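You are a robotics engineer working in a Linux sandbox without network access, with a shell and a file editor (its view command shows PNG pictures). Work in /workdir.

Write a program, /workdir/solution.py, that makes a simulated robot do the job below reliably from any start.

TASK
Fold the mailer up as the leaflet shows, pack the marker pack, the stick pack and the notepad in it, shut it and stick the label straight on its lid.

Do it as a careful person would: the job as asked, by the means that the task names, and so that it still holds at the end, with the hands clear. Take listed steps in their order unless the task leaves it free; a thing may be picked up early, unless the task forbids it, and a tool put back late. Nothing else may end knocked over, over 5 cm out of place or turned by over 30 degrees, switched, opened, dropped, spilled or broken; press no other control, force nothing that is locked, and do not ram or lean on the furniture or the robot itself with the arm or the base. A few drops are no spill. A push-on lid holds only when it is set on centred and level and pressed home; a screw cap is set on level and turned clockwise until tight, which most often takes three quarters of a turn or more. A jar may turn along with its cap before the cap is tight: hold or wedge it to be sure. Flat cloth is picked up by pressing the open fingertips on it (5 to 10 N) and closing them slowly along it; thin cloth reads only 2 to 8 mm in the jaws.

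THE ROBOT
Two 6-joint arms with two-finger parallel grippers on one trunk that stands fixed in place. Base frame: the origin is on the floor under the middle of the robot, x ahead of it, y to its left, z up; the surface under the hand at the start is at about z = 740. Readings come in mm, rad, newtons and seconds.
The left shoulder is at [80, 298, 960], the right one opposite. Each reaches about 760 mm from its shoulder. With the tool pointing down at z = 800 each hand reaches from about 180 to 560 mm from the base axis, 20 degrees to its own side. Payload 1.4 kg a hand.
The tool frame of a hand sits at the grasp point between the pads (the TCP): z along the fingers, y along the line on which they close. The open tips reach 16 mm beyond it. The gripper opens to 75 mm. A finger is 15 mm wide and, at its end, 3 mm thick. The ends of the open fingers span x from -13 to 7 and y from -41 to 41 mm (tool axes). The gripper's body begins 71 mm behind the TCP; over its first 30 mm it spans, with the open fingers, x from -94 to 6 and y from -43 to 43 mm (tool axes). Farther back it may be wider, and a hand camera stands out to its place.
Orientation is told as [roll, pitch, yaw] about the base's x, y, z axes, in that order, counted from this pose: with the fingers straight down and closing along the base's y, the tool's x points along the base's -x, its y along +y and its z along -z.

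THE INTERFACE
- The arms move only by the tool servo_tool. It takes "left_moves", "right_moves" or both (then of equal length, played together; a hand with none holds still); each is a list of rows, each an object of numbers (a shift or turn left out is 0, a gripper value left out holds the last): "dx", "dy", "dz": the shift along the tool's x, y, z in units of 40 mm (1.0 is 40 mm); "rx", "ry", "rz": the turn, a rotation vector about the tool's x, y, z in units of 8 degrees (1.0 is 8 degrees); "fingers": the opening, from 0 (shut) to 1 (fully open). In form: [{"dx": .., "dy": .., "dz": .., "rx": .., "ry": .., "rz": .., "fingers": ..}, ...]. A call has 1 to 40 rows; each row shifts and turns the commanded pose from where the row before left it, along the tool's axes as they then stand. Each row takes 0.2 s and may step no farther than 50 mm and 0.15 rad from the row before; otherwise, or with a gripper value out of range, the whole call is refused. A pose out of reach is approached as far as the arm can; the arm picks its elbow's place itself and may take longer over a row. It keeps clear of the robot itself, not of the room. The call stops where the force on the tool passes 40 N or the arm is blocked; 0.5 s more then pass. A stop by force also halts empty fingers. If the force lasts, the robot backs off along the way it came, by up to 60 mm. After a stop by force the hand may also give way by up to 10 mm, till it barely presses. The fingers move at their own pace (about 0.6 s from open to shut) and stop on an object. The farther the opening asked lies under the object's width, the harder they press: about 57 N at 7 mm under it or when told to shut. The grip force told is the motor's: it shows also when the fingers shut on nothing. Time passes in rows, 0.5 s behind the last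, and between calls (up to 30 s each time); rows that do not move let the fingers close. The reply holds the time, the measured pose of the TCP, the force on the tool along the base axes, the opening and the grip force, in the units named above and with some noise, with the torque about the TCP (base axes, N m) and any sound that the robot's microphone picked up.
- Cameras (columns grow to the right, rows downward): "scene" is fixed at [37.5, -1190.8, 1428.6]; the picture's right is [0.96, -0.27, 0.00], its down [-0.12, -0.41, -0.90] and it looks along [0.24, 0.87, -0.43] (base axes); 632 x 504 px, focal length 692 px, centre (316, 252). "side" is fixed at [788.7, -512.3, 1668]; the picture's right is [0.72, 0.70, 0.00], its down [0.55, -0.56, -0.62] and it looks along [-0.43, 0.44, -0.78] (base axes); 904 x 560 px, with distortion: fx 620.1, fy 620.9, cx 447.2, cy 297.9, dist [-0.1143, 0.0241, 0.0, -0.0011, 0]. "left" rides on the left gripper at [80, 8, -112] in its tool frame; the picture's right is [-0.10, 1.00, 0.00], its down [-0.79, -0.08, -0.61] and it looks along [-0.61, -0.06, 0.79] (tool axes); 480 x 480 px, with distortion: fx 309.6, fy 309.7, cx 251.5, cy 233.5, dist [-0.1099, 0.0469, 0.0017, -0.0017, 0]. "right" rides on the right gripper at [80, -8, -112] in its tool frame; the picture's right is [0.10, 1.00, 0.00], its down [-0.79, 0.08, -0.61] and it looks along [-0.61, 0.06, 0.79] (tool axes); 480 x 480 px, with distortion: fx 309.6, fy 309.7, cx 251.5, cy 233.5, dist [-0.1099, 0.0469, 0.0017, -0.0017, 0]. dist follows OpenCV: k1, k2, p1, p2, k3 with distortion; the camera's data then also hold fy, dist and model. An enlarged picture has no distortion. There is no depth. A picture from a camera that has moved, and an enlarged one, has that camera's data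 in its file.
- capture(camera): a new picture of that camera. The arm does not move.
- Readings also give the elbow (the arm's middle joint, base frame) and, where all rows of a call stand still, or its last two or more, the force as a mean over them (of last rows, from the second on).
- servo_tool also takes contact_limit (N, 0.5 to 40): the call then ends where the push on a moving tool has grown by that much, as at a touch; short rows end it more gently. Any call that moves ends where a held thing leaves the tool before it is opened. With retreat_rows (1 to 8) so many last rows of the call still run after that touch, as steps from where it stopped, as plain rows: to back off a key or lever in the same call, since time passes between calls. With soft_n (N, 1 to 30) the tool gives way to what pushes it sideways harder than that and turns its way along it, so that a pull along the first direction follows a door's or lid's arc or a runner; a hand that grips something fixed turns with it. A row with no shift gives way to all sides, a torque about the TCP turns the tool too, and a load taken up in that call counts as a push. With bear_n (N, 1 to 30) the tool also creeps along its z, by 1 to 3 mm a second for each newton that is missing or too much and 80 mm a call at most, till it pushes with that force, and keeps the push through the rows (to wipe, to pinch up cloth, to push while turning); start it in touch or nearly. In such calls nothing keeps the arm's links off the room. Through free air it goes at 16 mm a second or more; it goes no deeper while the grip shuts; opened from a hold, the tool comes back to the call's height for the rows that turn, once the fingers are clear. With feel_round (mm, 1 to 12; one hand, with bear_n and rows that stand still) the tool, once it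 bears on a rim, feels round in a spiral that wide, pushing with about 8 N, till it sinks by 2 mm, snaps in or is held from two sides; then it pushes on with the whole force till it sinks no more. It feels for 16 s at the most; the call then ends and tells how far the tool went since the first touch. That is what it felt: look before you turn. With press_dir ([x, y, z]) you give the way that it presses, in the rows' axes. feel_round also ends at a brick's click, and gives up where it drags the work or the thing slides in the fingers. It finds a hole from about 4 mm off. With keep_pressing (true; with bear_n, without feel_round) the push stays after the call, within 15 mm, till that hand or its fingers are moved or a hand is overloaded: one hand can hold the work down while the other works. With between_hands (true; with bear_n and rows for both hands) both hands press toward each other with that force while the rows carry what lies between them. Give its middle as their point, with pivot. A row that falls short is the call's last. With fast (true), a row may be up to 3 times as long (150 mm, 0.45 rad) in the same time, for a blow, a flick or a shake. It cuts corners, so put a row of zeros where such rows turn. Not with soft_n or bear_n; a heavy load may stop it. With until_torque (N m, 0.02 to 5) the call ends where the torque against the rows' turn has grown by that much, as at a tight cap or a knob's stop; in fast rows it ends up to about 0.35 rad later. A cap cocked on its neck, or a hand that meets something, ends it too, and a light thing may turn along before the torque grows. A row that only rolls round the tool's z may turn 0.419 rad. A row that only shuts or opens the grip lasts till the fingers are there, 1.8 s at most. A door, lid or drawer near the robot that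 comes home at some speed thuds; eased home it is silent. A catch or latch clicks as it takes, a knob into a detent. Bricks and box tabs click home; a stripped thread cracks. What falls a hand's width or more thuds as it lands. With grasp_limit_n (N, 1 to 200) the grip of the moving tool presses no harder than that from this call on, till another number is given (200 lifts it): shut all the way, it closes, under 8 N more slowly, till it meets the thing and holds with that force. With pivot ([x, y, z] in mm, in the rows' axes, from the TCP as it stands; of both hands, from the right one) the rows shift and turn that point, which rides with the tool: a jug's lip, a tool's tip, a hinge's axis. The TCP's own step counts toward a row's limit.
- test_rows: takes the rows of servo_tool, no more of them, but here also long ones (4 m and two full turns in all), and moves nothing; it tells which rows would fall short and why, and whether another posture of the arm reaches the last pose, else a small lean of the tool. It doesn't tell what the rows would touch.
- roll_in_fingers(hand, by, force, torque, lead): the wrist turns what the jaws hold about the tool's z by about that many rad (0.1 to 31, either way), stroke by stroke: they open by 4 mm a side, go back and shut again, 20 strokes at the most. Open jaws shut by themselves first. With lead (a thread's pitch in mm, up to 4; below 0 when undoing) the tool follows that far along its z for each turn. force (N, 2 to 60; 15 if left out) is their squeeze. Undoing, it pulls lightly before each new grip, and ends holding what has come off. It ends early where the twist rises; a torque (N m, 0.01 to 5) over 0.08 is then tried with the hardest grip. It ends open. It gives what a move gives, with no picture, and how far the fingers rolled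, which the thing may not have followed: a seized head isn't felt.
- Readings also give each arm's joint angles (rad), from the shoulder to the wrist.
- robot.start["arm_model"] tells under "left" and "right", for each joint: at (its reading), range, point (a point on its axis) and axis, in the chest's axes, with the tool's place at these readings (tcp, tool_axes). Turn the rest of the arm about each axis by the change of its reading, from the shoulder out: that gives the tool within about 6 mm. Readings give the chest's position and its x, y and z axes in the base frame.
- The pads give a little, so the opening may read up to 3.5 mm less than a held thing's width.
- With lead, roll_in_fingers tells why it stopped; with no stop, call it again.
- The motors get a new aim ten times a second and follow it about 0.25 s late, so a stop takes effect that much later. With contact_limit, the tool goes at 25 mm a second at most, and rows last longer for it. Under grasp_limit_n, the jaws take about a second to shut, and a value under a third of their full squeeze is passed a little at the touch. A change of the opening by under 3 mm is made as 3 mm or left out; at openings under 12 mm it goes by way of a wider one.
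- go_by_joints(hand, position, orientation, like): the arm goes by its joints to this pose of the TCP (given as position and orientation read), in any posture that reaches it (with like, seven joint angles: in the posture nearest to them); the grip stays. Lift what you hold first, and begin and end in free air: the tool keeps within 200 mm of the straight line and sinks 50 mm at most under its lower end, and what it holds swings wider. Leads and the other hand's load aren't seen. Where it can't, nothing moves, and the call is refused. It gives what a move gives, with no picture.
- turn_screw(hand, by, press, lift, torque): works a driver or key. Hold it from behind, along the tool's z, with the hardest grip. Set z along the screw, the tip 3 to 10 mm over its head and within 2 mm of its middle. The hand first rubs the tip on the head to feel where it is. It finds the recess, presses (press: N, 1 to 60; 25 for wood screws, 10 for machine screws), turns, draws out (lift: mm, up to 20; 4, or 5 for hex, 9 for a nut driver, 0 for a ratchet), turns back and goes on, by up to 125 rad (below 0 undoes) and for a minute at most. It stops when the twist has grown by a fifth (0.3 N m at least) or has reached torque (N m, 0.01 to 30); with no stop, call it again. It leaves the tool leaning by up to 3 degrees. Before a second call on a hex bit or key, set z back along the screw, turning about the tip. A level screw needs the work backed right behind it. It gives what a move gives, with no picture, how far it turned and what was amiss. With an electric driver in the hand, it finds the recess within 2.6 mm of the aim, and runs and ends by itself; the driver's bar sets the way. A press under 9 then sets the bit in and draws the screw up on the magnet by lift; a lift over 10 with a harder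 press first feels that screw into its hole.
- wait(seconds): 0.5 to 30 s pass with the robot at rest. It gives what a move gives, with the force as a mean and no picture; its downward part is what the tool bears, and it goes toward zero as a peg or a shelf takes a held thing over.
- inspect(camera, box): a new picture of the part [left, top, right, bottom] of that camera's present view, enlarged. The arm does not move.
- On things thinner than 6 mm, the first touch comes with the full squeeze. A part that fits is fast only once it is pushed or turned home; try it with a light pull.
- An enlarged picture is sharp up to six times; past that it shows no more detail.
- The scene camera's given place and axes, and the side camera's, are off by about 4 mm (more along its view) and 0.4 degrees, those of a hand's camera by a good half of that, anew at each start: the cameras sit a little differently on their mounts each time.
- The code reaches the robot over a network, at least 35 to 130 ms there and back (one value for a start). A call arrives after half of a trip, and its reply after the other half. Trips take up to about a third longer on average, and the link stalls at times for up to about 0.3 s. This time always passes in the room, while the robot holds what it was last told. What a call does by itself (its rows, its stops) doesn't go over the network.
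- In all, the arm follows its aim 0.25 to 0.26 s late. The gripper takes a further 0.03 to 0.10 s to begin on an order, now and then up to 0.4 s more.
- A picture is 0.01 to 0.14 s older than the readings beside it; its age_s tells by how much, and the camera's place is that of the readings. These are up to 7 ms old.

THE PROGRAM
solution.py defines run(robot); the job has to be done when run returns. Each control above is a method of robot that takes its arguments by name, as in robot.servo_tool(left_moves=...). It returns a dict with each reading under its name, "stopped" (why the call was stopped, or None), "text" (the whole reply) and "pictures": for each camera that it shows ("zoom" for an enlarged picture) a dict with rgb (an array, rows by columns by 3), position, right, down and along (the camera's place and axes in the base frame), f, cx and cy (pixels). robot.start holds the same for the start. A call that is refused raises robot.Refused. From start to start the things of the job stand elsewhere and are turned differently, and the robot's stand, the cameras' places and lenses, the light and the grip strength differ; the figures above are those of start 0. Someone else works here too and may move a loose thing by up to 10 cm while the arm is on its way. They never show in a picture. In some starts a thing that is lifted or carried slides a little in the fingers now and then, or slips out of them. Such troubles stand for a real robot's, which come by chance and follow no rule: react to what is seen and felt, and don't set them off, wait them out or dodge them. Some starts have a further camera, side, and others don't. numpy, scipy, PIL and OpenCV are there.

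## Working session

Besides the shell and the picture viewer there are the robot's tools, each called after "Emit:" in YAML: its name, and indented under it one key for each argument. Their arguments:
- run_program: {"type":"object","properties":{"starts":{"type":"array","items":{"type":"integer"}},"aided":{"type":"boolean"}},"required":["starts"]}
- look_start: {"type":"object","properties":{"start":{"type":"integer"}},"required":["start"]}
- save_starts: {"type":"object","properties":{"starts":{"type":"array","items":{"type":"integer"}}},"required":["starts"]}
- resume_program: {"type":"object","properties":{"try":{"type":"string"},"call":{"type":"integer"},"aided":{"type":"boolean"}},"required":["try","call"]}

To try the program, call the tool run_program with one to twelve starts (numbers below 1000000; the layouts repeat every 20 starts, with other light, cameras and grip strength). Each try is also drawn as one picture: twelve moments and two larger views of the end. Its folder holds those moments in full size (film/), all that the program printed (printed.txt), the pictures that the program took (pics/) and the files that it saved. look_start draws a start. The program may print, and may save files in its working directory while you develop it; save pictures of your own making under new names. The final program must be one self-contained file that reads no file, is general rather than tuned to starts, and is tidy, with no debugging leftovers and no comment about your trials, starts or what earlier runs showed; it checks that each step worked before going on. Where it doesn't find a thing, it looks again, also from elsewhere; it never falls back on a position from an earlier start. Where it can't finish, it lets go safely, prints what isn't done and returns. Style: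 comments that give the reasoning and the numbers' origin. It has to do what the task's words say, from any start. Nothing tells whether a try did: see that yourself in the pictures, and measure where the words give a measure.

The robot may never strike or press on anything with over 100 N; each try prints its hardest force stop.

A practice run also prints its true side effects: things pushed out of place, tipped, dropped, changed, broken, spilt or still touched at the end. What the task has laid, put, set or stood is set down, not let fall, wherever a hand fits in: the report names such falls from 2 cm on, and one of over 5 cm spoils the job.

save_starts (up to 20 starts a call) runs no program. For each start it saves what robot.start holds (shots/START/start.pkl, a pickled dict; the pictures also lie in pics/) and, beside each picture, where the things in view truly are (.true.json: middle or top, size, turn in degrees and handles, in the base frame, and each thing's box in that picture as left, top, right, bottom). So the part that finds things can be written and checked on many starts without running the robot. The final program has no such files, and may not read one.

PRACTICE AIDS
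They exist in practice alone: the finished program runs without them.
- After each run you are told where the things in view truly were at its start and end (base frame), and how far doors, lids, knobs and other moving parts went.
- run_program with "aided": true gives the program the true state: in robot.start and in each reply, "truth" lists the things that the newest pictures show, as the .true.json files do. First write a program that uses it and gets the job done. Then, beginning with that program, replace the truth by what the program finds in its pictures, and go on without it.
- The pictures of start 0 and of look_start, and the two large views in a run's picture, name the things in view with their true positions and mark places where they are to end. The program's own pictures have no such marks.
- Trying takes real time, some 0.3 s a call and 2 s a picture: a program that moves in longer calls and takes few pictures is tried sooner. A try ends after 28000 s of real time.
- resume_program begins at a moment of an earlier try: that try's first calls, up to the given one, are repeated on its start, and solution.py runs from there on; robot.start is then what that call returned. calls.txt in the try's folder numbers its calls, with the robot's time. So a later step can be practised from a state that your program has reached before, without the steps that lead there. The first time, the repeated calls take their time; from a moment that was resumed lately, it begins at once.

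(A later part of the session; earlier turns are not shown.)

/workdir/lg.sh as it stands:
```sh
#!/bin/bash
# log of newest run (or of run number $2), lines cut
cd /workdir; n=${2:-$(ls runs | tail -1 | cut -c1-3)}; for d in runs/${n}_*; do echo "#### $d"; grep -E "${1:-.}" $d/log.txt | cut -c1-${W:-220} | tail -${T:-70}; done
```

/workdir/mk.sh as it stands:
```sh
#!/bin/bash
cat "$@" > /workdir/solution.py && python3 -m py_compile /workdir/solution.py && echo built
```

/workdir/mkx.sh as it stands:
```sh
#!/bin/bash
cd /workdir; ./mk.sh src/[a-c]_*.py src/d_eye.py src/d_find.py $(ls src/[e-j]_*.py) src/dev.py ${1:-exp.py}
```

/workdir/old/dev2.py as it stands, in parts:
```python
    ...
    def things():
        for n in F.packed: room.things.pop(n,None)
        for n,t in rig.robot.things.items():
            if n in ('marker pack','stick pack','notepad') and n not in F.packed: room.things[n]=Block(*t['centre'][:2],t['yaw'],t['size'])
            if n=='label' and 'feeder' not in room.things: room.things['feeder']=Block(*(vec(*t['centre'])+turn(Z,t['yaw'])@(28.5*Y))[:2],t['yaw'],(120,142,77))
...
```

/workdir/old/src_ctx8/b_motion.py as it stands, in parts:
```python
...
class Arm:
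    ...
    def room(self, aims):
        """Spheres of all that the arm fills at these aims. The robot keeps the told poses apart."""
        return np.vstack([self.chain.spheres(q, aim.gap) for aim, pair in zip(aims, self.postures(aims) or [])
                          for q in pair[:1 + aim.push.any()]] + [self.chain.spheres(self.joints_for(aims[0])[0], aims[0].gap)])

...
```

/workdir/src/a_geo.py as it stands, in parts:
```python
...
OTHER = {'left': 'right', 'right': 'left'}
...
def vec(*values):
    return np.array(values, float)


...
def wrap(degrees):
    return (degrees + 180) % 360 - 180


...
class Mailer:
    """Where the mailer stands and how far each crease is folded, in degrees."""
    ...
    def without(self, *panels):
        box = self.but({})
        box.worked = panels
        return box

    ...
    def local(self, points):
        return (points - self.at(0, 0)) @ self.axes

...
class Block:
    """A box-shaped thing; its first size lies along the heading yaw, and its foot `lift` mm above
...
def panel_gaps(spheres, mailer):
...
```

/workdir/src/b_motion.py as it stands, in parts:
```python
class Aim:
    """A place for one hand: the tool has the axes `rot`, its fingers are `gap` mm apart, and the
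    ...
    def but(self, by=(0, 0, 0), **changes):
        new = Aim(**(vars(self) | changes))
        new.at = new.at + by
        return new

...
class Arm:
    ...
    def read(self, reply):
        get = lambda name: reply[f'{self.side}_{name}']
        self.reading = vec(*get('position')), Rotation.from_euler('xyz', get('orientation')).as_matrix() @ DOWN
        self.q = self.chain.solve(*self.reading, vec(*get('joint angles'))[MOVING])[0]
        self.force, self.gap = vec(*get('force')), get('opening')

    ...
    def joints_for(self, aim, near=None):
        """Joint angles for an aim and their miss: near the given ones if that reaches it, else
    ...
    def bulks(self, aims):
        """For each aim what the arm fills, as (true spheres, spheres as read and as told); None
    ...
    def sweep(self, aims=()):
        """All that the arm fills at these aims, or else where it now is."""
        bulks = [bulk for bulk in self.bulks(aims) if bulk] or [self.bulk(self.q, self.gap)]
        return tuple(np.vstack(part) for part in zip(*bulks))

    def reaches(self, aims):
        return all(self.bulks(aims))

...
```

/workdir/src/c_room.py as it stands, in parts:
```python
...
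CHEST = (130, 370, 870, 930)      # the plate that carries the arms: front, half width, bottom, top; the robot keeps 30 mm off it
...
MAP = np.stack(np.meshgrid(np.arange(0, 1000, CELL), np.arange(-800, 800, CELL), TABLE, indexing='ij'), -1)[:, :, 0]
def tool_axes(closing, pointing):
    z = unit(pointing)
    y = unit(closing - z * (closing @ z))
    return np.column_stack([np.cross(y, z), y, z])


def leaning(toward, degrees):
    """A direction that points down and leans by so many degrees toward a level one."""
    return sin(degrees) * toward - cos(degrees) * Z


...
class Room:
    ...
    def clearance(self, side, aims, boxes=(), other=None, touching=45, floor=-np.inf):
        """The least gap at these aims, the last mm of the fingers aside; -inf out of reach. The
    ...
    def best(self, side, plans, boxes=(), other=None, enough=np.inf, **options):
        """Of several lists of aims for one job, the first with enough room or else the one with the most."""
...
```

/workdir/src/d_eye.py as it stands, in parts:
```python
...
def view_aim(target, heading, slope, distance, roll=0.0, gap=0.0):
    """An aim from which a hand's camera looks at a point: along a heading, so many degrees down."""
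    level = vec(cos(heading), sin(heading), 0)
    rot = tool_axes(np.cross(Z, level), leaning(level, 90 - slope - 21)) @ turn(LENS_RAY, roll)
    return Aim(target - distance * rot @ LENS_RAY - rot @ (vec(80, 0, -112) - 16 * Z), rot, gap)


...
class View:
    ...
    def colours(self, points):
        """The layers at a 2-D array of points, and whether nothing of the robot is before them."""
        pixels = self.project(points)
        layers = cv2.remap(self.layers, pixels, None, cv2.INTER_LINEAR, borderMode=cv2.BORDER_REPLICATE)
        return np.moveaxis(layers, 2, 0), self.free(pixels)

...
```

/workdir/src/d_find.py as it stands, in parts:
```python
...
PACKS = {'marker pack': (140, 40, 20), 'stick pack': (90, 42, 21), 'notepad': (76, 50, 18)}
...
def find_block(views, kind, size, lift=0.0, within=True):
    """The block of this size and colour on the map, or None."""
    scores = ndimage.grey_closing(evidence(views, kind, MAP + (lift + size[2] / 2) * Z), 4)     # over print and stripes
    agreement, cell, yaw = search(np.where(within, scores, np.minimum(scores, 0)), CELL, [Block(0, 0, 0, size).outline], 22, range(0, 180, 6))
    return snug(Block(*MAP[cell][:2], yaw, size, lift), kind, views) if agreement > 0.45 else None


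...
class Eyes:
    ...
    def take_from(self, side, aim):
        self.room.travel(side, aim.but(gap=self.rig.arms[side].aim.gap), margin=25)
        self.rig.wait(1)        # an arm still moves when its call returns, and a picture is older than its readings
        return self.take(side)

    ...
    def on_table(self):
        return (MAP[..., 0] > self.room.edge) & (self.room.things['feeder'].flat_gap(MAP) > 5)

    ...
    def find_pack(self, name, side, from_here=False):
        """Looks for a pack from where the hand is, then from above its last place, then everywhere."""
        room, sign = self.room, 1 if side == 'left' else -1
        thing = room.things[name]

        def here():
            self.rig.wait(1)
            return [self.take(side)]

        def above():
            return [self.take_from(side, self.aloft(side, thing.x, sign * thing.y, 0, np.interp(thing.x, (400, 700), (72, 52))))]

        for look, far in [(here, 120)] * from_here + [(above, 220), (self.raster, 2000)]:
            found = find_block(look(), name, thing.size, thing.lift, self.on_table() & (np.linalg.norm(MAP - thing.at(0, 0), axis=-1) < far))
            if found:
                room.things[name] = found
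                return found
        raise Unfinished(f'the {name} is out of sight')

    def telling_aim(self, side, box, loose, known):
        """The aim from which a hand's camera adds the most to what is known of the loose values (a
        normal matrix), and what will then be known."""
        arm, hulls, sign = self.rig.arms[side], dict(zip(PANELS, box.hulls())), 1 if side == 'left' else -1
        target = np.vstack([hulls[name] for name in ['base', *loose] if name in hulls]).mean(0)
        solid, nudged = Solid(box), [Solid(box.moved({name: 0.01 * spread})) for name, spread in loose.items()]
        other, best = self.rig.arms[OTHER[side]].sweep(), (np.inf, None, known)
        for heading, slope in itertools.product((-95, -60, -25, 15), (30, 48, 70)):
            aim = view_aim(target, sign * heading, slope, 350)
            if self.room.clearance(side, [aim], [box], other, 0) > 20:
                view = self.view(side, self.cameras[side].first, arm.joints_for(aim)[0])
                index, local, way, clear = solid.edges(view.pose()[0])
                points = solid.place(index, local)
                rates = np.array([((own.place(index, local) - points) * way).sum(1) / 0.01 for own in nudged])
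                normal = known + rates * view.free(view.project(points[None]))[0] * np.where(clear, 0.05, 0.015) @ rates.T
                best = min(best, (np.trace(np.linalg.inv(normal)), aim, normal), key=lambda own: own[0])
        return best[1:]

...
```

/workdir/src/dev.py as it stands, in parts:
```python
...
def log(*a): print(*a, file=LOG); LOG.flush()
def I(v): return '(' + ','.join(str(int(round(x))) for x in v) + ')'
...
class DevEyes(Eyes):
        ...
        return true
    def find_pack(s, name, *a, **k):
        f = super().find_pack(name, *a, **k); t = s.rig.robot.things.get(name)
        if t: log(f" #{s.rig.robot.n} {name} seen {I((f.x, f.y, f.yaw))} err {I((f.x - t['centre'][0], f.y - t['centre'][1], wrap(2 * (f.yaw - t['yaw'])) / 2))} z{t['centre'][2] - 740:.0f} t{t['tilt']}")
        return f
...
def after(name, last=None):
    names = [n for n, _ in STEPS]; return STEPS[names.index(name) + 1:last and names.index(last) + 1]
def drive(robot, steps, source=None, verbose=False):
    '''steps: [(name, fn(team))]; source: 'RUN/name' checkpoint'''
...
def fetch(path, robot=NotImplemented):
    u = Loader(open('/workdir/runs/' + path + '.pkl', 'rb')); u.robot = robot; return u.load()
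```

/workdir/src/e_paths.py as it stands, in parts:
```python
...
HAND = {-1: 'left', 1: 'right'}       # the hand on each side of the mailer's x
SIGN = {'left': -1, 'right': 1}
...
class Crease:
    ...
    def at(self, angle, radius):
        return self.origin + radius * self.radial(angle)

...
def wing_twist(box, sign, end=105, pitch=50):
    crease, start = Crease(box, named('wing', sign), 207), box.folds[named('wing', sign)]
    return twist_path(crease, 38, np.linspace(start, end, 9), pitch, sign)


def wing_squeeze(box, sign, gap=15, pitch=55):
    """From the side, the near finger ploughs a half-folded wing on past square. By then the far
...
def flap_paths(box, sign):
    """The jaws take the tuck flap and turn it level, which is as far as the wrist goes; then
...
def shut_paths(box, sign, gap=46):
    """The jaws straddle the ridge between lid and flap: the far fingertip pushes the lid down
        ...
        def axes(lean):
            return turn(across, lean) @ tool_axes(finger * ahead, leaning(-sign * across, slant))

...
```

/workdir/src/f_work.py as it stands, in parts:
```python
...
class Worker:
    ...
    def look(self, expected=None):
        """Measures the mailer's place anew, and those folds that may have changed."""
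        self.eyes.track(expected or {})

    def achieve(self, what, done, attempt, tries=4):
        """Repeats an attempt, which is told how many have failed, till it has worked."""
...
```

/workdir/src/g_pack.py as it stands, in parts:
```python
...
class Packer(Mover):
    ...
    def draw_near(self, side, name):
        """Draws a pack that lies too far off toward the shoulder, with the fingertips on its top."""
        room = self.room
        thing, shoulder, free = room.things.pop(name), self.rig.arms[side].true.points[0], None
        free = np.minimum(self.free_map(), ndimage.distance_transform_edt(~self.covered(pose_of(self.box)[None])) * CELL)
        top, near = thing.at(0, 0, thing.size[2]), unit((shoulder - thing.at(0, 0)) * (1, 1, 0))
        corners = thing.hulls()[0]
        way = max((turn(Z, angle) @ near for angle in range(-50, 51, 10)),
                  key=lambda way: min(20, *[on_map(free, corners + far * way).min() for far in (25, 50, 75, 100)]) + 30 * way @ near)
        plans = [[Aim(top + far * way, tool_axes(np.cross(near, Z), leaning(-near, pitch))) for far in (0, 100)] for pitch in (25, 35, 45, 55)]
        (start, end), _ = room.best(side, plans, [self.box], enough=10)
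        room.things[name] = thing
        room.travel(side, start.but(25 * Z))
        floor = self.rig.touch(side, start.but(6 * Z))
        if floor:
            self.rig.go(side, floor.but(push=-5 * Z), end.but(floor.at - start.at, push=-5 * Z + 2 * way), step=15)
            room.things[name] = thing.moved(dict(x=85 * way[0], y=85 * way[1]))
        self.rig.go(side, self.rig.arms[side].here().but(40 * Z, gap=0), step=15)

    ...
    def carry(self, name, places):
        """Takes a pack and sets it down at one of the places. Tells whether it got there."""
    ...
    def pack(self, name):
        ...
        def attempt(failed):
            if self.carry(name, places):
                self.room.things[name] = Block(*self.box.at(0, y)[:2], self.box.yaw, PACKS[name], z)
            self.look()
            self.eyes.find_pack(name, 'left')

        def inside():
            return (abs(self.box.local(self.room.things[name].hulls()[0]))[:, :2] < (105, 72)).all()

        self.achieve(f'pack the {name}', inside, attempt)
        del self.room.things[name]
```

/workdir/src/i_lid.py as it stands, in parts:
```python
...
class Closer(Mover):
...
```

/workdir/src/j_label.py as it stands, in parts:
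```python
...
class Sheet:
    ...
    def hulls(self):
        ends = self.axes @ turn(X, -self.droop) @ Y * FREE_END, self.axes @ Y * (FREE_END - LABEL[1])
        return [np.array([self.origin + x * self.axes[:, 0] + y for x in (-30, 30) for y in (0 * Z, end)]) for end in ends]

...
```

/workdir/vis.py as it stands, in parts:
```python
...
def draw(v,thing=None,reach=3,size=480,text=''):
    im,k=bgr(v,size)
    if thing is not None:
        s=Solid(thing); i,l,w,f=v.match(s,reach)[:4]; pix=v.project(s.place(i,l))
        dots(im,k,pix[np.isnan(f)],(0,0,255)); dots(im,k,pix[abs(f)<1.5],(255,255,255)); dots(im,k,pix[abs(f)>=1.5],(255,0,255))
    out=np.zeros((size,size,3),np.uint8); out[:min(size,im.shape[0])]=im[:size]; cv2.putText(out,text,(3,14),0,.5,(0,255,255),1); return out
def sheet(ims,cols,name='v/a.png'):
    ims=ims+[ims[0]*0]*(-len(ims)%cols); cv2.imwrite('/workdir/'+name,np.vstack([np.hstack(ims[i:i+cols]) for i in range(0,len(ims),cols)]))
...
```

```bash
cd /workdir && W=200 T=40 ./lg.sh 'marker|==|look' 090 && cat > k1.py <<'E'
exec(open('vis.py').read())
rec=fetch('090_start2/rec'); L=fetch('090_start2/looks')
print([(v.name,v.n,v.tag) for v in rec][:14]); print([(l['tag'],l['n'],[v.name for v in l['views']]) for l in L])
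vs=[v for v in rec if v.tag=='marker'][:2]+[v for l in L if l['tag']=='marker' for v in l['views']][:4]
sheet([draw(v,None,text=f'{v.name} {v.n}') for v in vs],3)
E
python3 k1.py
```

```text
#### runs/090_start2
 #397 look 3 [380,36,-95] front=90 back=24 frontE+=90 backE+=89 outer+=21 top+=8 inner+=37 frontE-=91 backE-=97 outer-=24 top-=4 inner-=39
 #409 look 3 [372,35,-94] front=90 back=51 frontE+=90 backE+=90 outer+=21 top+=8 inner+=37 frontE-=91 backE-=90 outer-=24 top-=4 inner-=39
 #424 look 3 [377,35,-95] front=90 back=87 lid=-2 frontE+=90 backE+=89 outer+=21 top+=8 inner+=37 frontE-=91 backE-=90 outer-=24 top-=4 inner-=39
 #451 look 3 [379,34,-96] lid=-3 outer+=21 top+=8 inner+=36 wing+=-2
 #461 look 4 [382,33,-94] lid=-2 outer+=21 top+=8 inner+=36 wing+=-2
 #492 look 3 [382,33,-95] lid=-2 wing+=-1
 #501 look 4 [382,33,-95] lid=-1 wing+=-1
== walls done, call 501, 275s real, clock 852
 #504 marker pack seen (548,374,174) err (-1,0,-2) z10 t0
 #524 look 4 [382,33,-95] lid=-1 wing+=-1
 #560 marker pack seen (935,719,26) err (523,689,-61) z13 t0
 #567 marker pack seen (752,587,11) err (340,557,-76) z13 t0
 #577 marker pack seen (831,584,168) err (419,554,81) z13 t0
 #587 marker pack seen (711,529,100) err (299,499,12) z13 t0
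 #600 marker pack seen (737,535,96) err (325,505,9) z13 t0
 #613 marker pack seen (738,534,96) err (326,504,9) z13 t0
 #625 marker pack seen (736,535,96) err (324,505,9) z13 t0
 #633 look 4 [382,33,-95] lid=-1 wing+=-1
 #636 marker pack seen (902,615,6) err (490,585,-81) z13 t0
 #643 marker pack seen (914,610,4) err (502,580,-82) z13 t0
 #650 marker pack seen (914,616,6) err (502,586,-81) z13 t0
 #657 marker pack seen (919,615,6) err (507,585,-81) z13 t0
 #664 marker pack seen (910,615,7) err (498,585,-80) z13 t0
 #671 marker pack seen (914,610,2) err (502,580,-85) z13 t0
 #678 marker pack seen (912,615,7) err (500,585,-80) z13 t0
 #686 look 4 [382,33,-95] lid=-1 wing+=-1
 #689 marker pack seen (918,615,2) err (506,585,-85) z13 t0
 #698 marker pack seen (918,615,6) err (506,585,-81) z13 t0
 #705 marker pack seen (914,615,6) err (502,585,-80) z13 t0
 #712 marker pack seen (917,616,6) err (505,586,-81) z13 t0
 #720 marker pack seen (914,615,7) err (502,585,-80) z13 t0
 #727 marker pack seen (914,615,6) err (502,585,-81) z13 t0
 #734 marker pack seen (916,615,4) err (504,585,-82) z13 t0
 #742 look 4 [382,33,-95] lid=-1 wing+=-1
 #745 marker pack seen (914,620,8) err (502,590,-79) z13 t0
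UNFINISHED could not pack the marker pack
[('left', 504, 'marker'), ('left', 528, 'marker'), ('left', 531, 'marker'), ('left', 534, 'marker'), ('left', 537, 'marker'), ('left', 540, 'marker'), ('left', 543, 'marker'), ('right', 547, 'marker'), ('right', 550, 'marker'), ('right', 553, 'marker'), ('right', 556, 'marker'), ('right', 559, 'marker'), ('left', 567, 'marker'), ('left', 577, 'marker')]
[('walls', 397, ['left', 'scene', 'side']), ('walls', 409, ['right', 'scene', 'side']), ('walls', 424, ['left', 'scene', 'side']), ('walls', 451, ['left', 'scene', 'side']), ('walls', 461, ['left', 'right', 'scene', 'side']), ('walls', 492, ['right', 'scene', 'side']), ('walls', 501, ['left', 'right', 'scene', 'side']), ('marker', 524, ['left', 'right', 'scene', 'side']), ('marker', 633, ['left', 'right', 'scene', 'side']), ('marker', 686, ['left', 'right', 'scene', 'side']), ('marker', 742, ['left', 'right', 'scene', 'side'])]
```

View /workdir/v/a.png

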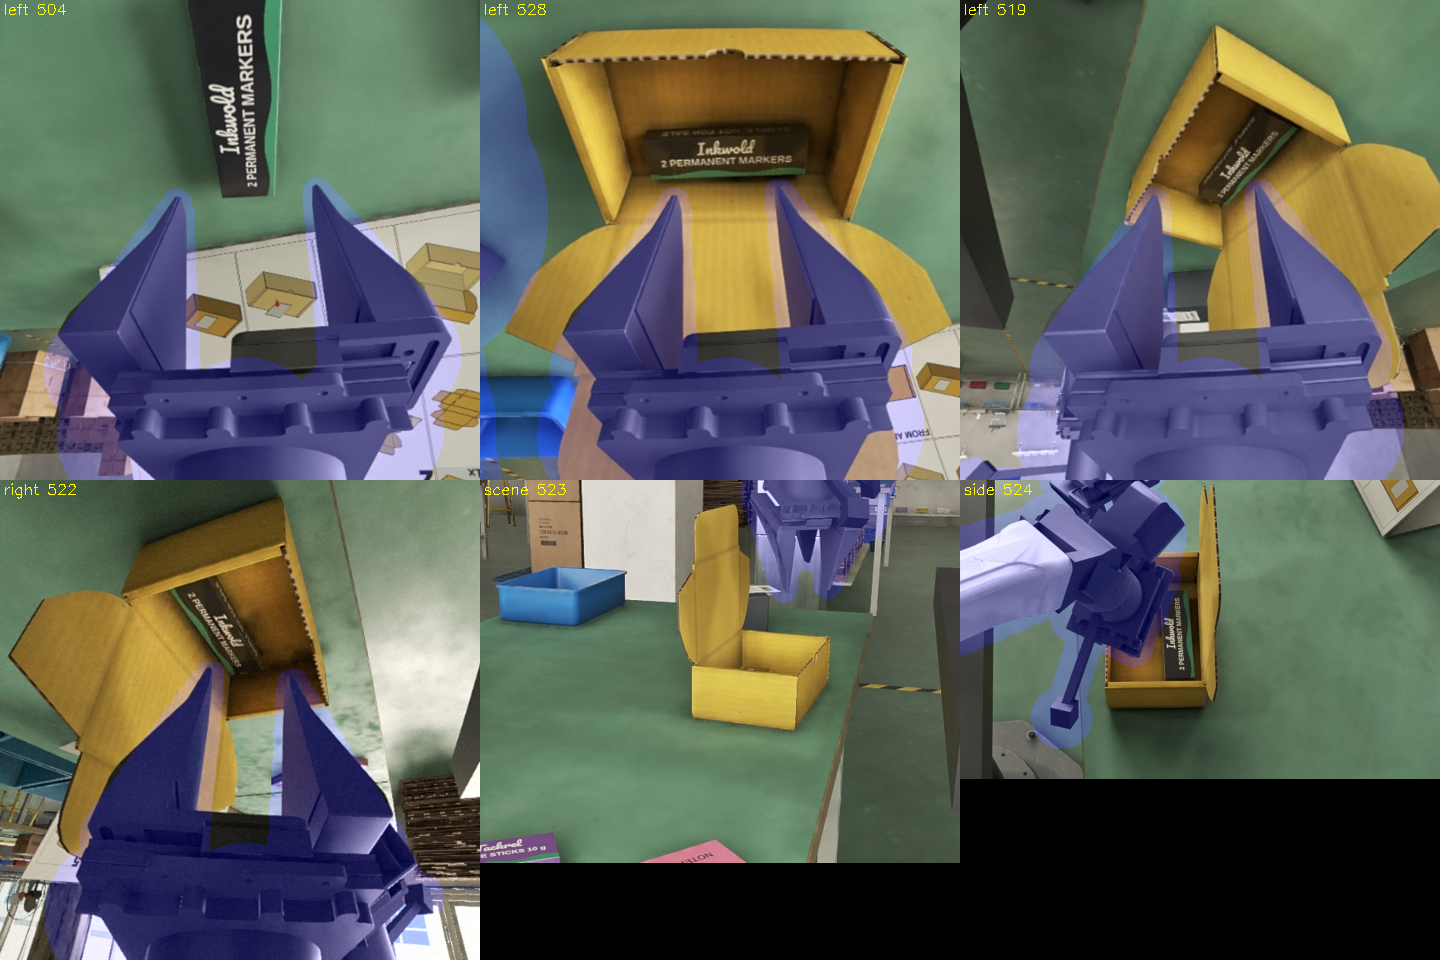

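```bash
cd /workdir && cat > k1.py <<'E'
exec(open('vis.py').read())
np.set_printoptions(precision=2)
rec=fetch('090_start2/rec'); v=rec[1]; b=v.truth
for nm,pts in (('pack',[(x,y,23) for x in range(-60,60,10) for y in (18,22,46)]),('floor',[(x,y,3) for x in range(-80,80,10) for y in (-50,-30,-10)]),('wall',[(x,63,z) for x in range(-80,80,10) for z in (30,40,50)])):
    (r,g,bl,l),free=v.colours(np.array([[b.at(*p) for p in pts]]))
    s=r+g+bl+30
    print(nm,np.percentile(np.c_[r[0],g[0],bl[0],((r-g)/s)[0],((bl-g)/s)[0],l[0],(bl/g)[0]],[10,50,90],axis=0))
E
python3 k1.py
```

```text
pack [[36.51 27.84 13.93 -0.07 -0.16  0.2   0.47]
 [54.61 43.68 23.81  0.07 -0.13  0.31  0.56]
 [71.22 88.27 52.57  0.09 -0.08  0.54  0.7 ]]
floor [[ 92.87  61.97  20.74   0.08  -0.21   0.46   0.31]
 [130.68  85.73  31.51   0.16  -0.2    0.63   0.36]
 [207.15 167.31  73.62   0.18  -0.19   1.14   0.45]]
wall [[101.18  74.64  34.02   0.1   -0.2    0.53   0.41]
 [141.67 103.7   45.87   0.11  -0.19   0.74   0.42]
 [175.3  132.31  55.37   0.12  -0.16   0.92   0.52]]
```

```bash
cd /workdir && python3 - <<'E'
import re
s=open('src/d_find.py').read()
s=s.replace('''            found = find_block(look(), name, thing.size, thing.lift, self.on_table() & (np.linalg.norm(MAP - thing.at(0, 0), axis=-1) < far))
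''','''            found = find_block(look(), name, PACKS[name], within=(room.green > 0) & (np.linalg.norm(MAP - thing.at(0, 0), axis=-1) < far))
''')
s=s.replace('''    def telling_aim(''','''    def in_tray(self, name, lift):
        """The pack as it lies in the tray at this height, or None."""
        box, other = self.room.box, self.rig.arms['right'].sweep()
        aims = [[view_aim(box.at(0, 0, 20), box.yaw + 90, slope, far)] for slope in (80, 74, 68) for far in (330, 300)]
        view = self.take_from('left', self.room.best('left', aims, [box], enough=15, touching=0)[0][0])
        return self.see_in_tray(view, name, lift)

    def telling_aim(''')
s=s.replace("box, other = self.room.box, self.rig.arms['right'].sweep()\n        aims = [[view_aim(box.at(0, 0, 20)","box = self.room.box\n        aims = [[view_aim(box.at(0, 0, 20)")
open('src/d_find.py','w').write(s)
s=open('src/g_pack.py').read()
s=s.replace('''        thing, shoulder, free = room.things.pop(name), self.rig.arms[side].true.points[0], None
''','''        thing, shoulder = room.things.pop(name), self.rig.arms[side].true.points[0]
''')
s=s.replace('''            if self.carry(name, places):
                self.room.things[name] = Block(*self.box.at(0, y)[:2], self.box.yaw, PACKS[name], z)
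            self.look()
            self.eyes.find_pack(name, 'left')

        def inside():
            return (abs(self.box.local(self.room.things[name].hulls()[0]))[:, :2] < (105, 72)).all()

        self.achieve(f'pack the {name}', inside, attempt)
        del self.room.things[name]
''','''            self.carry(name, places)
            self.look()
            if self.eyes.in_tray(name, z):
                del self.room.things[name]
            else:
                self.eyes.find_pack(name, 'left')

        self.achieve(f'pack the {name}', lambda: name not in self.room.things, attempt)
''')
open('src/g_pack.py','w').write(s)
s=open('src/dev.py').read()
s=s.replace('''    def find_pack(s, name''','''    def see_in_tray(s, view, name, lift):
        t = s.rig.robot.things[name]; b = s.rig.robot.box; p = b.local(vec(*t['centre'])); view.tag = 'tray ' + name
        log(f" #{s.rig.robot.n} {name} in box frame {I(p)} turn {wrap(2 * (t['yaw'] - b.yaw)) / 2:.0f} tilt {t['tilt']}")
        return abs(p[0]) < 60 and abs(p[1]) < 60
    def find_pack(s, name''')
open('src/dev.py','w').write(s)
E
cat > exp.py <<'E'
def run(robot):
    drive(robot, after('walls'), '090_start2/cp_walls', True)
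E
./mkx.sh; ls runs | tail -3
```

```text
built
088_start9
089_start2
090_start2
```

Emit:
resume_program:
  try: "090_start2"
  call: 501
  aided: true

```text
start 2: the program ran to its end; ended at 1179 s after 187 calls; force stops 0; side effects: none; picture: runs/091_start2/film.png
truly, at the start (base frame, mm): mailer middle [383.0, 50.0, 741.0], turned -91.0 degrees; marker pack middle [549.0, 373.0, 750.0], turned 176.0 degrees; mailer inside top [387.0, 50.0, 743.0], turned -91.0 degrees; stick pack middle [503.0, 534.0, 750.0], turned -147.0 degrees; notepad middle [352.0, 505.0, 749.0], turned 48.0 degrees; label middle [478.0, -359.0, 815.0], turned -59.0 degrees; label feeder middle [513.0, -338.0, 777.0], turned -59.0 degrees; mailer left inner wall middle [386.0, 257.0, 741.0], turned to 0.0 degrees (shut 90.0, open 0.0); mailer left front ear middle [290.0, 180.0, 741.0], turned to -0.0 degrees (shut 90.0, open 0.0); mailer left wall top middle [385.0, 221.0, 741.0], turned to 0.0 degrees (shut 90.0, open 0.0); mailer left outer wall middle [385.0, 186.0, 741.0], turned to 0.0 degrees (shut 90.0, open 0.0); mailer right inner wall middle [380.0, -158.0, 741.0], turned to 0.0 degrees (shut 90.0, open 0.0); mailer right wall top middle [380.0, -122.0, 741.0], turned to 0.0 degrees (shut 90.0, open 0.0); mailer left back ear middle [480.0, 177.0, 741.0], turned to 0.0 degrees (shut 90.0, open 0.0); mailer front wall middle [287.0, 51.0, 741.0], turned to 0.0 degrees (shut 90.0, open 0.0); mailer right outer wall middle [381.0, -86.0, 741.0], turned to 0.0 degrees (shut 90.0, open 0.0)
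truly, at the end (base frame, mm): mailer middle [375.0, -5.0, 741.0], turned -104.0 degrees; marker pack middle [410.0, -18.0, 753.0], turned 73.0 degrees; mailer inside top [378.0, -6.0, 743.0], turned -104.0 degrees; stick pack middle [358.0, -3.0, 753.0], turned 76.0 degrees; notepad middle [372.0, -6.0, 773.0], turned -104.0 degrees; label middle [478.0, -359.0, 815.0], turned -59.0 degrees; mailer right lid wing middle [392.0, -103.0, 870.0], turned to 94.1 degrees (shut 90.0, open 0.0); mailer tuck flap middle [438.0, -21.0, 960.0], turned to -0.0 degrees (shut 90.0, open 0.0); mailer lid middle [437.0, -21.0, 869.0], turned to -0.1 degrees (shut 90.0, open 0.0); mailer left lid wing middle [436.0, 72.0, 870.0], turned to 94.9 degrees (shut 90.0, open 0.0); mailer right wall top middle [350.0, -103.0, 807.0], turned to 87.3 degrees (shut 90.0, open 0.0); mailer right back ear middle [385.0, -111.0, 773.0], turned to 89.6 degrees (shut 90.0, open 0.0); mailer right outer wall middle [350.0, -106.0, 774.0], turned to 89.6 degrees (shut 90.0, open 0.0); mailer right inner wall middle [351.0, -99.0, 775.0], turned to 92.1 degrees (shut 90.0, open 0.0); mailer left wall top middle [399.0, 92.0, 806.0], turned to 92.6 degrees (shut 90.0, open 0.0); mailer back wall middle [437.0, -21.0, 774.0], turned to 89.7 degrees (shut 90.0, open 0.0)
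truly, parts that move: mailer left inner wall turns from 90 (shut) to 0 (open) degrees: 0 at the start, 0 to 129.1 on the way, 86.8 at the end; mailer left front ear turns from 90 (shut) to 0 (open) degrees: -0 at the start, -0 to 90.8 on the way, 89.6 at the end; mailer left wall top turns from 90 (shut) to 0 (open) degrees: 0 at the start, 0 to 93.4 on the way, 92.6 at the end; mailer left outer wall turns from 90 (shut) to 0 (open) degrees: 0 at the start, 0 to 90.5 on the way, 89.6 at the end; mailer right inner wall turns from 90 (shut) to 0 (open) degrees: 0 at the start, 0 to 130 on the way, 92.1 at the end; mailer right wall top turns from 90 (shut) to 0 (open) degrees: 0 at the start, 0 to 88.4 on the way, 87.3 at the end; mailer left back ear turns from 90 (shut) to 0 (open) degrees: 0 at the start, 0 to 96.8 on the way, 89.6 at the end; mailer front wall turns from 90 (shut) to 0 (open) degrees: 0 at the start, 0 to 90.3 on the way, 89.7 at the end
```

```bash
cd /workdir && W=170 T=200 ./lg.sh '.' | grep -v "travel" | tail -130
```

```text
#### runs/091_start2
 #504 marker pack seen (550,375,178) err (0,2,2) z10 t0
  #506 carry l(-358,136,5) e(-3,-1,-3) F(-1,-1,2) o64    > 
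  #507 carry l(-357,137,5) e(-1,0,-3) F(1,-2,3) o39    > 
  #509 carry l(-357,133,39) e(-2,-4,-4) F(1,0,-2) o39    > 
  #513 carry l(-1,28,24) e(-1,-4,-6) F(-1,0,2) o39    > 
  #514 carry l(1,29,13) e(1,-3,-5) F(-1,1,2) o39    > 
  #515 carry l(2,30,13) e(2,-2,-4) F(-3,-3,3) o47    > 
  #516 carry l(-25,5,84) e(2,-3,-4) F(2,3,-1) o47    > 
 #524 look 4 [382,33,-95] lid=-1 wing+=-1
 #528 marker pack in box frame (1,31,13) turn -2 tilt 0
== marker done, call 528, 47s real, clock 901
 #531 stick pack seen (507,538,31) err (4,4,-2) z10 t0
  #533 carry l(-516,79,7) e(-2,-2,-2) F(-1,1,7) o65    > 
  #534 carry l(-517,79,6) e(-3,-1,-3) F(4,-6,4) o41    > 
  #536 carry l(-516,79,40) e(-1,-2,-4) F(0,1,-3) o41    > 
  #539 carry l(1,-25,21) e(1,-4,-4) F(-1,0,1) o41    > at=(380,33,-95,0)
  #540 carry l(3,-21,10) e(3,0,-3) F(0,0,3) o41    > at=(378,34,-94,0) front=89 back=90
  #541 carry l(4,-21,9) e(4,0,-4) F(-1,-2,3) o49    > at=(375,35,-93,0)
  #542 carry l(-26,-25,85) e(1,0,-3) F(0,0,-2) o49    > 
 #550 look 4 [375,35,-93] wing+=-1
 #554 stick pack in box frame (2,-15,13) turn 0 tilt 0
== stick done, call 554, 89s real, clock 947
 #557 notepad seen (330,458,47) err (0,4,0) z9 t0
 #560 notepad seen (331,459,47) err (0,5,0) z9 t0
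  #562 carry l(-424,-70,2) e(-2,-4,-4) F(0,0,5) o74    > 
  #563 carry l(-424,-70,2) e(-2,-3,-4) F(-3,3,7) o50    > 
  #565 carry l(-423,-70,38) e(-2,-3,-3) F(0,0,-2) o50    > 
  #567 carry l(1,-2,43) e(1,-4,-5) F(0,0,1) o50    > 
  #568 carry l(2,-1,31) e(2,-3,-5) F(-1,-1,1) o50    > 
  #569 carry l(3,1,31) e(3,-1,-5) F(-3,-3,2) o57    > at=(374,35,-93,0)
  #570 carry l(0,-19,110) e(0,-3,-3) F(0,0,-1) o57    > 
 #578 look 4 [374,35,-93] wing+=-1
 #582 notepad in box frame (3,0,33) turn 0 tilt 0
== notepad done, call 582, 132s real, clock 995
  #584 pinch r(63,-63,47) e(1,1,0) F(2,-3,1) o27    > 
  #585 pinch r(60,-61,47) e(-2,4,0) F(1,0,0) o3    > at=(380,32,-94,0) front=90 lid=0 top+=87
  #587 bear r(61,-61,47) e(-1,4,-1) F(2,0,0) o3    > at=(380,33,-94,0)
  #588 bear r(62,-60,46) e(0,4,-1) F(1,1,12) o3    > 
  #589 bear r(62,-60,46) e(0,4,-2) F(1,1,10) o3    > 
 #594 look 3 [380,33,-94] wing+=-1
  #596 pinch l(-118,61,132) e(0,-4,-3) F(-1,1,2) o36    > 
  #597 pinch l(-118,65,130) e(0,0,-4) F(0,-3,0) o2    > wing-=2
  #599 attempt l(-85,38,130) e(1,-2,-4) F(-3,-2,0) o2    > at=(380,32,-94,0) lid=-1 wing-=104
  #601 attempt l(-104,40,130) e(-1,-2,-5) F(1,2,-1) o2    > at=(379,33,-94,0) wing-=66
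  #602 withdraw l(-102,39,130) e(1,-3,-4) F(1,2,0) o30    > wing-=60
  #603 withdraw l(-116,9,161) e(1,-2,-3) F(2,2,0) o30    > inner-=87
 #608 look 3 [379,33,-94] wing+=-1 wing-=60
  #610 attempt l(-128,30,132) e(0,-4,-3) F(-1,5,0) o51    > 
  #611 attempt l(-111,22,135) e(3,-2,-1) F(-1,2,-1) o57    > wing-=73
  #612 attempt l(-96,18,140) e(3,-2,-1) F(-2,5,-1) o57    > wing-=92
  #613 attempt l(-77,20,150) e(4,-2,1) F(-3,4,0) o57    > lid=-2 wing-=114
  #614 attempt l(-64,23,147) e(2,-5,-3) F(-1,3,0) o48    > wing-=127
  #615 attempt l(-64,50,146) e(1,-1,-3) F(-2,-5,1) o15    > lid=0 wing-=160
  #617 attempt l(-155,19,178) e(0,-1,-4) F(2,-4,-1) o58    > at=(380,33,-94,0) wing-=95
  #618 withdraw r(61,-63,48) e(-1,6,0) F(0,-3,0) o26    > 
  #619 withdraw r(86,-67,83) e(-1,1,-1) F(-3,2,0) o26    > lid=-1
 #627 look 4 [380,33,-94] wing+=-1 wing-=95
== w- done, call 627, 299s real, clock 1072
  #630 pinch l(-64,-68,42) e(-2,-4,-5) F(-1,1,1) o26    > 
  #631 pinch l(-63,-66,41) e(-1,-1,-6) F(0,3,2) o3    > at=(379,33,-94,0)
  #633 bear l(-64,-66,40) e(-2,-1,-7) F(0,-1,4) o3    > 
  #634 bear l(-64,-66,40) e(-2,-2,-7) F(-3,-2,7) o3    > 
  #635 bear l(-65,-66,39) e(-3,-2,-8) F(0,1,13) o3    > 
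 #640 look 3 [379,33,-94] wing+=-1 wing-=95
  #642 pinch r(118,65,132) e(0,0,-2) F(0,0,2) o36    > 
  #643 pinch r(118,66,130) e(-1,1,-4) F(2,-6,1) o2    > wing+=0
  #645 attempt r(81,40,133) e(-5,1,-2) F(2,0,-1) o2    > at=(381,34,-93,0) lid=-2 wing+=104
  #647 attempt r(104,40,131) e(0,0,-3) F(-2,2,-1) o2    > at=(380,32,-94,0) wing+=65
  #648 withdraw r(102,42,134) e(-2,1,-1) F(-2,1,-1) o30    > wing+=59
  #649 withdraw r(117,12,162) e(-1,2,-1) F(-1,3,0) o30    > 
 #654 look 3 [380,32,-94] wing+=59 wing-=95
  #656 attempt r(128,37,135) e(-1,2,-1) F(0,3,0) o49    > 
  #657 attempt r(111,26,137) e(-3,1,1) F(0,5,0) o56    > wing+=68
  #658 attempt r(95,25,144) e(-3,4,1) F(1,1,-1) o56    > lid=0 wing+=89
  #659 attempt r(77,24,152) e(-4,1,2) F(3,-4,0) o56    > lid=-2 wing+=112
  #660 attempt r(63,28,151) e(-3,-1,1) F(4,-5,0) o48    > lid=-3 wing+=127
  #661 attempt r(62,53,150) e(-2,1,1) F(2,-6,-1) o15    > at=(381,33,-93,0) lid=-1 wing+=158
  #663 attempt r(155,24,183) e(-1,3,1) F(0,0,-2) o58    > wing+=94
  #664 withdraw l(-66,-67,40) e(-3,-2,-7) F(-1,0,-2) o26    > 
  #665 withdraw l(-89,-66,81) e(0,-1,-2) F(0,-1,-2) o26    > lid=0
 #673 look 4 [381,33,-93] wing+=94 wing-=95
== w+ done, call 673, 450s real, clock 1148
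  #675 pinch l(-23,-70,83) e(5,-6,36) F(-7,-4,21) o26    > at=(373,-12,-98,0) backE-=91
  #676 pinch l(-22,-67,83) e(6,-2,36) F(-1,0,16) o0    > at=(372,-15,-98,0)
  #678 withdraw l(-22,-71,83) e(6,-6,36) F(-1,-5,19) o26    > at=(378,-18,-99,0)
  #679 withdraw l(-65,-63,73) e(2,1,3) F(0,1,-2) o26    > at=(374,-6,-104,0) backE-=90
 #688 look 4 [375,-5,-104] wing+=94 wing-=95
UNFINISHED could not shut the lid
```

```bash
cd /workdir; ls old; grep -n "def clamp" -A22 old/*.py | head -60; cat > k1.py <<'E'
exec(open('vis.py').read())
rig,room,eyes,spy=fetch('091_start2/cp_w+')
C=Closer(rig,room,eyes); box=room.box; across,ahead,_=box.axes.T
for worker in ('right','left'):
    side=OTHER[worker]; plans=flap_paths(box,SIGN[worker])
    own=[room.clearance(worker,p,[box]) for p in plans]; print(worker,np.array(own))
    sh=[room.clearance(worker,p[:4],[box.but({'flap':65}).without('flap','lid')]) if rig.arms[worker].reaches(p) else -np.inf for p in shut_paths(box.but({'flap':65}),SIGN[worker])]; print(' shut',np.array(sh))
    boxes=[box.but({'lid':l}).without('front') for l in (0,12)]
    for (x,pitch),finger in itertools.product(((75,20),(62,35),(46,48),(28,60)),(1,-1)):
        h=Aim(box.at(SIGN[side]*x,-64.5,47),tool_axes(finger*ahead,leaning(-SIGN[side]*across,pitch)),26)
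        print(x,pitch,finger,'camera up' if h.rot[2,0]>0 else 'camera down', round(room.clearance(side,[h],boxes),0),np.array([room.clearance(side,[h],boxes,rig.arms[worker].sweep(p)) if o>-20 else np.nan for p,o in zip(plans,own)]))
E
python3 k1.py
```

```text
dev2.py
dev3.py
e_fold.py
f_steps.py
g_lid.py
src_ctx8
x_arm.py
x_base.py
x_kin.py
old/g_lid.py:40:    def clamp(self, worker, plans, box):
old/g_lid.py-41-        """The idle hand reaches in over its own side, pinches the front wall and presses the tray
old/g_lid.py-42-        on the table, so that it leaves the most room for one of the other hand's plans."""
old/g_lid.py-43-        side, (across, ahead, _) = OTHER[worker], self.box.axes.T
old/g_lid.py-44-        holds = [[Aim(self.box.at(SIGN[side] * x, -64.5, 47), tool_axes(finger * ahead, leaning(-SIGN[side] * across, pitch)), 26)]
old/g_lid.py-45-                 for x, pitch in ((62, 35), (46, 48), (28, 60)) for finger in (1, -1)]
old/g_lid.py-46-        aim = self.pair(worker, plans, box, holds, [self.box.but({'lid': lid}).without('front') for lid in (0, 12)])
old/g_lid.py-47-        self.pinch(side, aim, 26, 40)
old/g_lid.py-48-        self.holding[side] = self.bear(side, aim, 12, 3)
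old/g_lid.py-49-
old/g_lid.py-50-    def pair(self, worker, plans, box, holds, boxes):
old/g_lid.py-51-        found = []
old/g_lid.py-52-        for plan in plans:
old/g_lid.py-53-            own = self.room.clearance(worker, plan, [box])
old/g_lid.py-54-            if own > -np.inf:
old/g_lid.py-55-                hold, room = self.best(OTHER[worker], holds, boxes, self.rig.arms[worker].room(plan))
old/g_lid.py-56-                found.append((min(own, room) + 0.1 * min(own, 30), hold[0].but(gap=-10)))
old/g_lid.py-57-        return max(found, key=lambda pair: pair[0])[1]
old/g_lid.py-58-
old/g_lid.py-59-    def beside_holder(self, side, plans, box):
old/g_lid.py-60-        return self.best(side, plans, [box], self.rig.arms[OTHER[side]].room([self.holding[OTHER[side]]]))[0]
old/g_lid.py-61-
old/g_lid.py-62-    def wing_twist(self, sign, pitch=50):
right [-70.4  -inf -81.2  -inf -81.7  -inf -90.2  -inf -80.2  -inf -90.7  -inf]
 shut [-inf -inf -inf 67.  -inf 45.4 -inf 33.5]
75 20 1 camera down 6.0 [nan nan nan nan nan nan nan nan nan nan nan nan]
75 20 -1 camera up 10.0 [nan nan nan nan nan nan nan nan nan nan nan nan]
62 35 1 camera down 8.0 [nan nan nan nan nan nan nan nan nan nan nan nan]
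62 35 -1 camera up -2.0 [nan nan nan nan nan nan nan nan nan nan nan nan]
46 48 1 camera down 8.0 [nan nan nan nan nan nan nan nan nan nan nan nan]
46 48 -1 camera up -10.0 [nan nan nan nan nan nan nan nan nan nan nan nan]
28 60 1 camera down 8.0 [nan nan nan nan nan nan nan nan nan nan nan nan]
28 60 -1 camera up -11.0 [nan nan nan nan nan nan nan nan nan nan nan nan]
left [-67.7 -86.4  -inf -93.4  -inf -90.7  -inf -96.7  -inf  -inf  -inf  -inf]
 shut [43.8 -inf 66.8 -inf 45.2 -5.1 33.4 -8.4]
75 20 1 camera up -inf [nan nan nan nan nan nan nan nan nan nan nan nan]
75 20 -1 camera down 8.0 [nan nan nan nan nan nan nan nan nan nan nan nan]
62 35 1 camera up -inf [nan nan nan nan nan nan nan nan nan nan nan nan]
62 35 -1 camera down 8.0 [nan nan nan nan nan nan nan nan nan nan nan nan]
46 48 1 camera up -inf [nan nan nan nan nan nan nan nan nan nan nan nan]
46 48 -1 camera down 8.0 [nan nan nan nan nan nan nan nan nan nan nan nan]
28 60 1 camera up -inf [nan nan nan nan nan nan nan nan nan nan nan nan]
28 60 -1 camera down 8.0 [nan nan nan nan nan nan nan nan nan nan nan nan]
```

```bash
cd /workdir && cat > k1.py <<'E'
exec(open('vis.py').read())
rig,room,eyes,spy=fetch('091_start2/cp_w+')
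box=room.box
def why(side,aims,boxes):
    for aim,bulk in zip(aims,rig.arms[side].bulks(aims)):
        if bulk is None: print('  none'); continue
        sp=bulk[0]; x,y,z,r=np.vstack(bulk).T
        chest=(np.linalg.norm(np.maximum(0,[x-CHEST[0],abs(y)-CHEST[1],CHEST[2]-z,z-CHEST[3]]),axis=0)-r)
        sp=sp[(sp[:,:3]-aim.at)@aim.rot[:,2]<-45]
        g=panel_gaps(sp,aim.box or boxes[0]); k=min(g,key=g.get)
        print('  ',I(aim.at),I(aim.rot[:,2]*100),'chest',round(chest.min()),I(np.vstack(bulk)[chest.argmin()]),k,round(g[k]),I(np.degrees(rig.arms[side].joints_for(aim)[0])))
if __name__=='__main__':
    for i in (0,2): why('right',flap_paths(box,1)[i],[box]); print()
E
python3 k1.py; grep -n "flap" runs/074_start19/log.txt | head -12 | cut -c1-200
```

```text
   (430,19,1002) (37,24,-90) chest 95 (133,-229,1063,38) lid 111 (44,39,48,74,95,-46)
   (447,30,961) (37,24,-90) chest 90 (138,-225,1058,38) lid 66 (44,42,52,66,95,-46)
   (427,31,954) (63,23,-74) chest 111 (109,-240,1079,38) lid 68 (51,26,87,35,111,-48)
   (431,30,945) (85,21,-47) chest 113 (102,-240,1081,38) lid 68 (55,24,109,-1,126,-58)
   (442,30,934) (96,21,-17) chest 59 (218,-25,986,45) wing- 56 (57,34,119,-44,135,-76)
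   (467,29,924) (97,21,-11) chest 65 (237,-25,955,45) wing- 50 (54,41,117,-54,133,-81)
   (489,27,910) (97,21,-11) chest 83 (257,-25,942,45) wing- 43 (51,45,113,-54,130,-82)
   (459,29,927) (97,21,-11) chest 59 (230,-26,959,45) wing- 51 (55,40,118,-54,134,-81)
   (425,31,934) (97,21,-11) chest 35 (201,-27,967,45) wing- 57 (59,36,123,-54,138,-80)
   (386,33,931) (97,21,-11) chest 7 (168,-28,965,45) lid 68 (64,34,127,-56,143,-79)
   (412,31,935) (97,21,-11) chest 25 (190,-27,968,45) wing- 61 (61,35,124,-54,139,-80)

   (429,-16,1002) (37,24,-90) chest 106 (125,-243,1074,38) lid 111 (41,30,61,68,94,-49)
   (445,-5,961) (37,24,-90) chest 101 (131,-239,1069,38) lid 66 (41,34,64,61,94,-49)
   (425,-4,954) (63,23,-74) chest 116 (104,-252,1084,38) lid 68 (48,20,96,31,109,-50)
   (429,-5,945) (85,21,-47) chest 117 (97,-251,1085,38) wing+ 58 (53,18,117,-5,124,-60)
   (440,-5,934) (96,21,-17) chest 55 (213,-58,985,45) wing+ 40 (54,30,127,-49,132,-77)
   (465,-6,924) (97,21,-11) chest 60 (232,-58,955,45) wing+ 35 (51,38,125,-59,130,-82)
   (487,-8,910) (97,21,-11) chest 78 (252,-57,941,45) wing+ 32 (48,42,121,-59,127,-82)
   (457,-6,927) (97,21,-11) chest 54 (225,-59,958,45) wing+ 36 (52,36,126,-59,131,-82)
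   (423,-4,934) (97,21,-11) chest 30 (196,-60,966,45) wing+ 42 (56,32,131,-59,135,-81)
   (384,-2,931) (97,21,-11) chest 3 (163,-61,964,45) wing+ 55 (62,30,135,-61,141,-80)
   (410,-4,935) (97,21,-11) chest 21 (185,-60,967,45) wing+ 45 (58,31,132,-59,137,-81)

2:#360  r(20,66,232) e(0,0,-4) F(2,-6,-2) o46    > at=(404,49,-79,0) front=91 back=91 lid=3 flap=64 frontE+=90 backE+=90 outer+=90 top+=91 inner+=88 wing+=93 frontE-=90 backE-=90 outer-=90 top-=87 inn
3:#361  r(20,64,203) e(0,-3,-3) F(2,-6,2) o46    > flap=91
4:#362  r(20,63,187) e(0,-3,-1) F(4,-7,2) o46    > back=90 lid=5 flap=111
5:#363  r(18,31,164) e(-2,-2,-2) F(0,5,4) o46    > back=91 lid=16 flap=114
9:#367  r(20,-9,128) e(1,-7,-7) F(-2,2,3) o46    > at=(403,47,-79,0) lid=50 flap=107 wing-=88
10:#368  r(19,-24,111) e(4,-8,-6) F(0,-2,4) o46    > at=(403,44,-79,0) lid=62 flap=105
11:#369  r(18,-30,97) e(3,-7,-9) F(2,-3,6) o45    > at=(405,44,-79,0) lid=71 flap=103 inner-=93 wing-=89
12:#370  r(17,-29,96) e(1,2,4) F(2,-3,12) o45    > at=(411,47,-79,0) lid=72 flap=108 inner+=89 top-=86
13:#371  r(17,-29,83) e(1,-3,-4) F(0,0,5) o46    > at=(409,46,-80,0) front=89 lid=80 flap=98
14:#372  r(18,-20,71) e(4,-6,-7) F(1,-2,3) o64    > at=(394,40,-82,0) lid=89 flap=91
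15:#373  r(19,-22,66) e(5,-8,-2) F(4,-4,14) o67    > at=(393,40,-82,0) lid=91 flap=88
25:=== saved m at call 384: [393,40,-82] front=89 back=91 lid=91 flap=88 frontE+=90 backE+=90 outer+=90 top+=91 inner+=89 wing+=93 frontE-=90 backE-=90 outer-=90 top-=86 inner-=93 wing-=89
```

```bash
cd /workdir && cat > k2.py <<'E'
exec(open('vis.py').read())
rig,room,eyes,spy=fetch('091_start2/cp_w+')
box0=room.box; room.things={}
def best(side,plans,boxes=(),n=None):
    return max([room.clearance(side,p[:n],boxes,floor=0) if rig.arms[side].reaches(p) else -np.inf for p in plans])
c=lambda v: ' -' if v==-np.inf else ' x' if v<0 else '%2d'%min(v,99)
for yaw in (-105,-90,-75):
  print('yaw',yaw,'cells: wing- wing+ flapR shutR | flapL shutL')
  for x in (385,405,425,445):
    row=[]
    for y in (-50,10,70,130):
        b=Mailer(x,y,yaw,box0.folds); b0=b.but({'wing+':0,'wing-':0})
        w=[best(HAND[s],[wing_twist(b0,s)[::4]+wing_squeeze(b0,s)[:-1:2]]) for s in (-1,1)]
        f=[]
        for s in (1,-1):
            f+=[best(HAND[s],[[p[i] for i in (0,4,6,9)] for p in flap_paths(b,s)]),best(HAND[s],[p[::3]+p[-1:] for p in shut_paths(b,s)])]
        row.append(' '.join(map(c,w+f[:2]))+'|'+' '.join(map(c,f[2:])))
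    print(x,'    '.join(row))
E
time python3 k2.py
```

```text
yaw -105 cells: wing- wing+ flapR shutR | flapL shutL
385 99 99  x 99| 7 99     - 99  x 99| x 99     - 99  x 95| x 99     - 99  x 95| x 99
405 99 99  x 99|17 95     - 99  x 99|15 99     - 99  x 95|15 99     - 99  x 95| 0 99
425  - 99 26 99|43 95     - 99 43 99|38 99     - 99 26 95|25 99     - 99 18 87|15 99
445  - 99 43 99|43 95     - 99 44 95|43 99     - 99 44 95|43 99     - 87 15 87|43 99
yaw -90 cells: wing- wing+ flapR shutR | flapL shutL
385 99 99  x 99| x 99    99 99  x 99| x 99    99 99  x 95| x 99    99 99  x 95| x 99
405 99 99  x 99| x 99    99 99  x 99| x 99    99 99  x 95| x 99    99 99 10 87| x 99
425 99 99  3 99|28 95    99 99 15 99|15 99    99 99 27 95| x 99     - 99 15 87| x 99
445 99 99 43 99|43 95    99 99 44 95|43 99    99 99 44 87|41 99     - 99 15 87|19 99
yaw -75 cells: wing- wing+ flapR shutR | flapL shutL
385 99  -  x 99| x 99    99  -  x 99| x 99    99 99  9 95| x 99    99 71 15 87| x 99
405 99  - 15 99|16 99    99  - 15 99| 1 99    99  - 18 95| x 99    99  - 15 67| x 99
425 99  - 26 99|31 95    99  - 41 95|43 99    99  - 44 87|26 99    99  -  1 56| 4 99
445 99  - 44 99|43 95    99  - 44 95|43 99    99  - 15 64|43 99    99  -  x  -|43 99
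real	0m28.671s
user	0m28.765s
sys	0m0.044s
```

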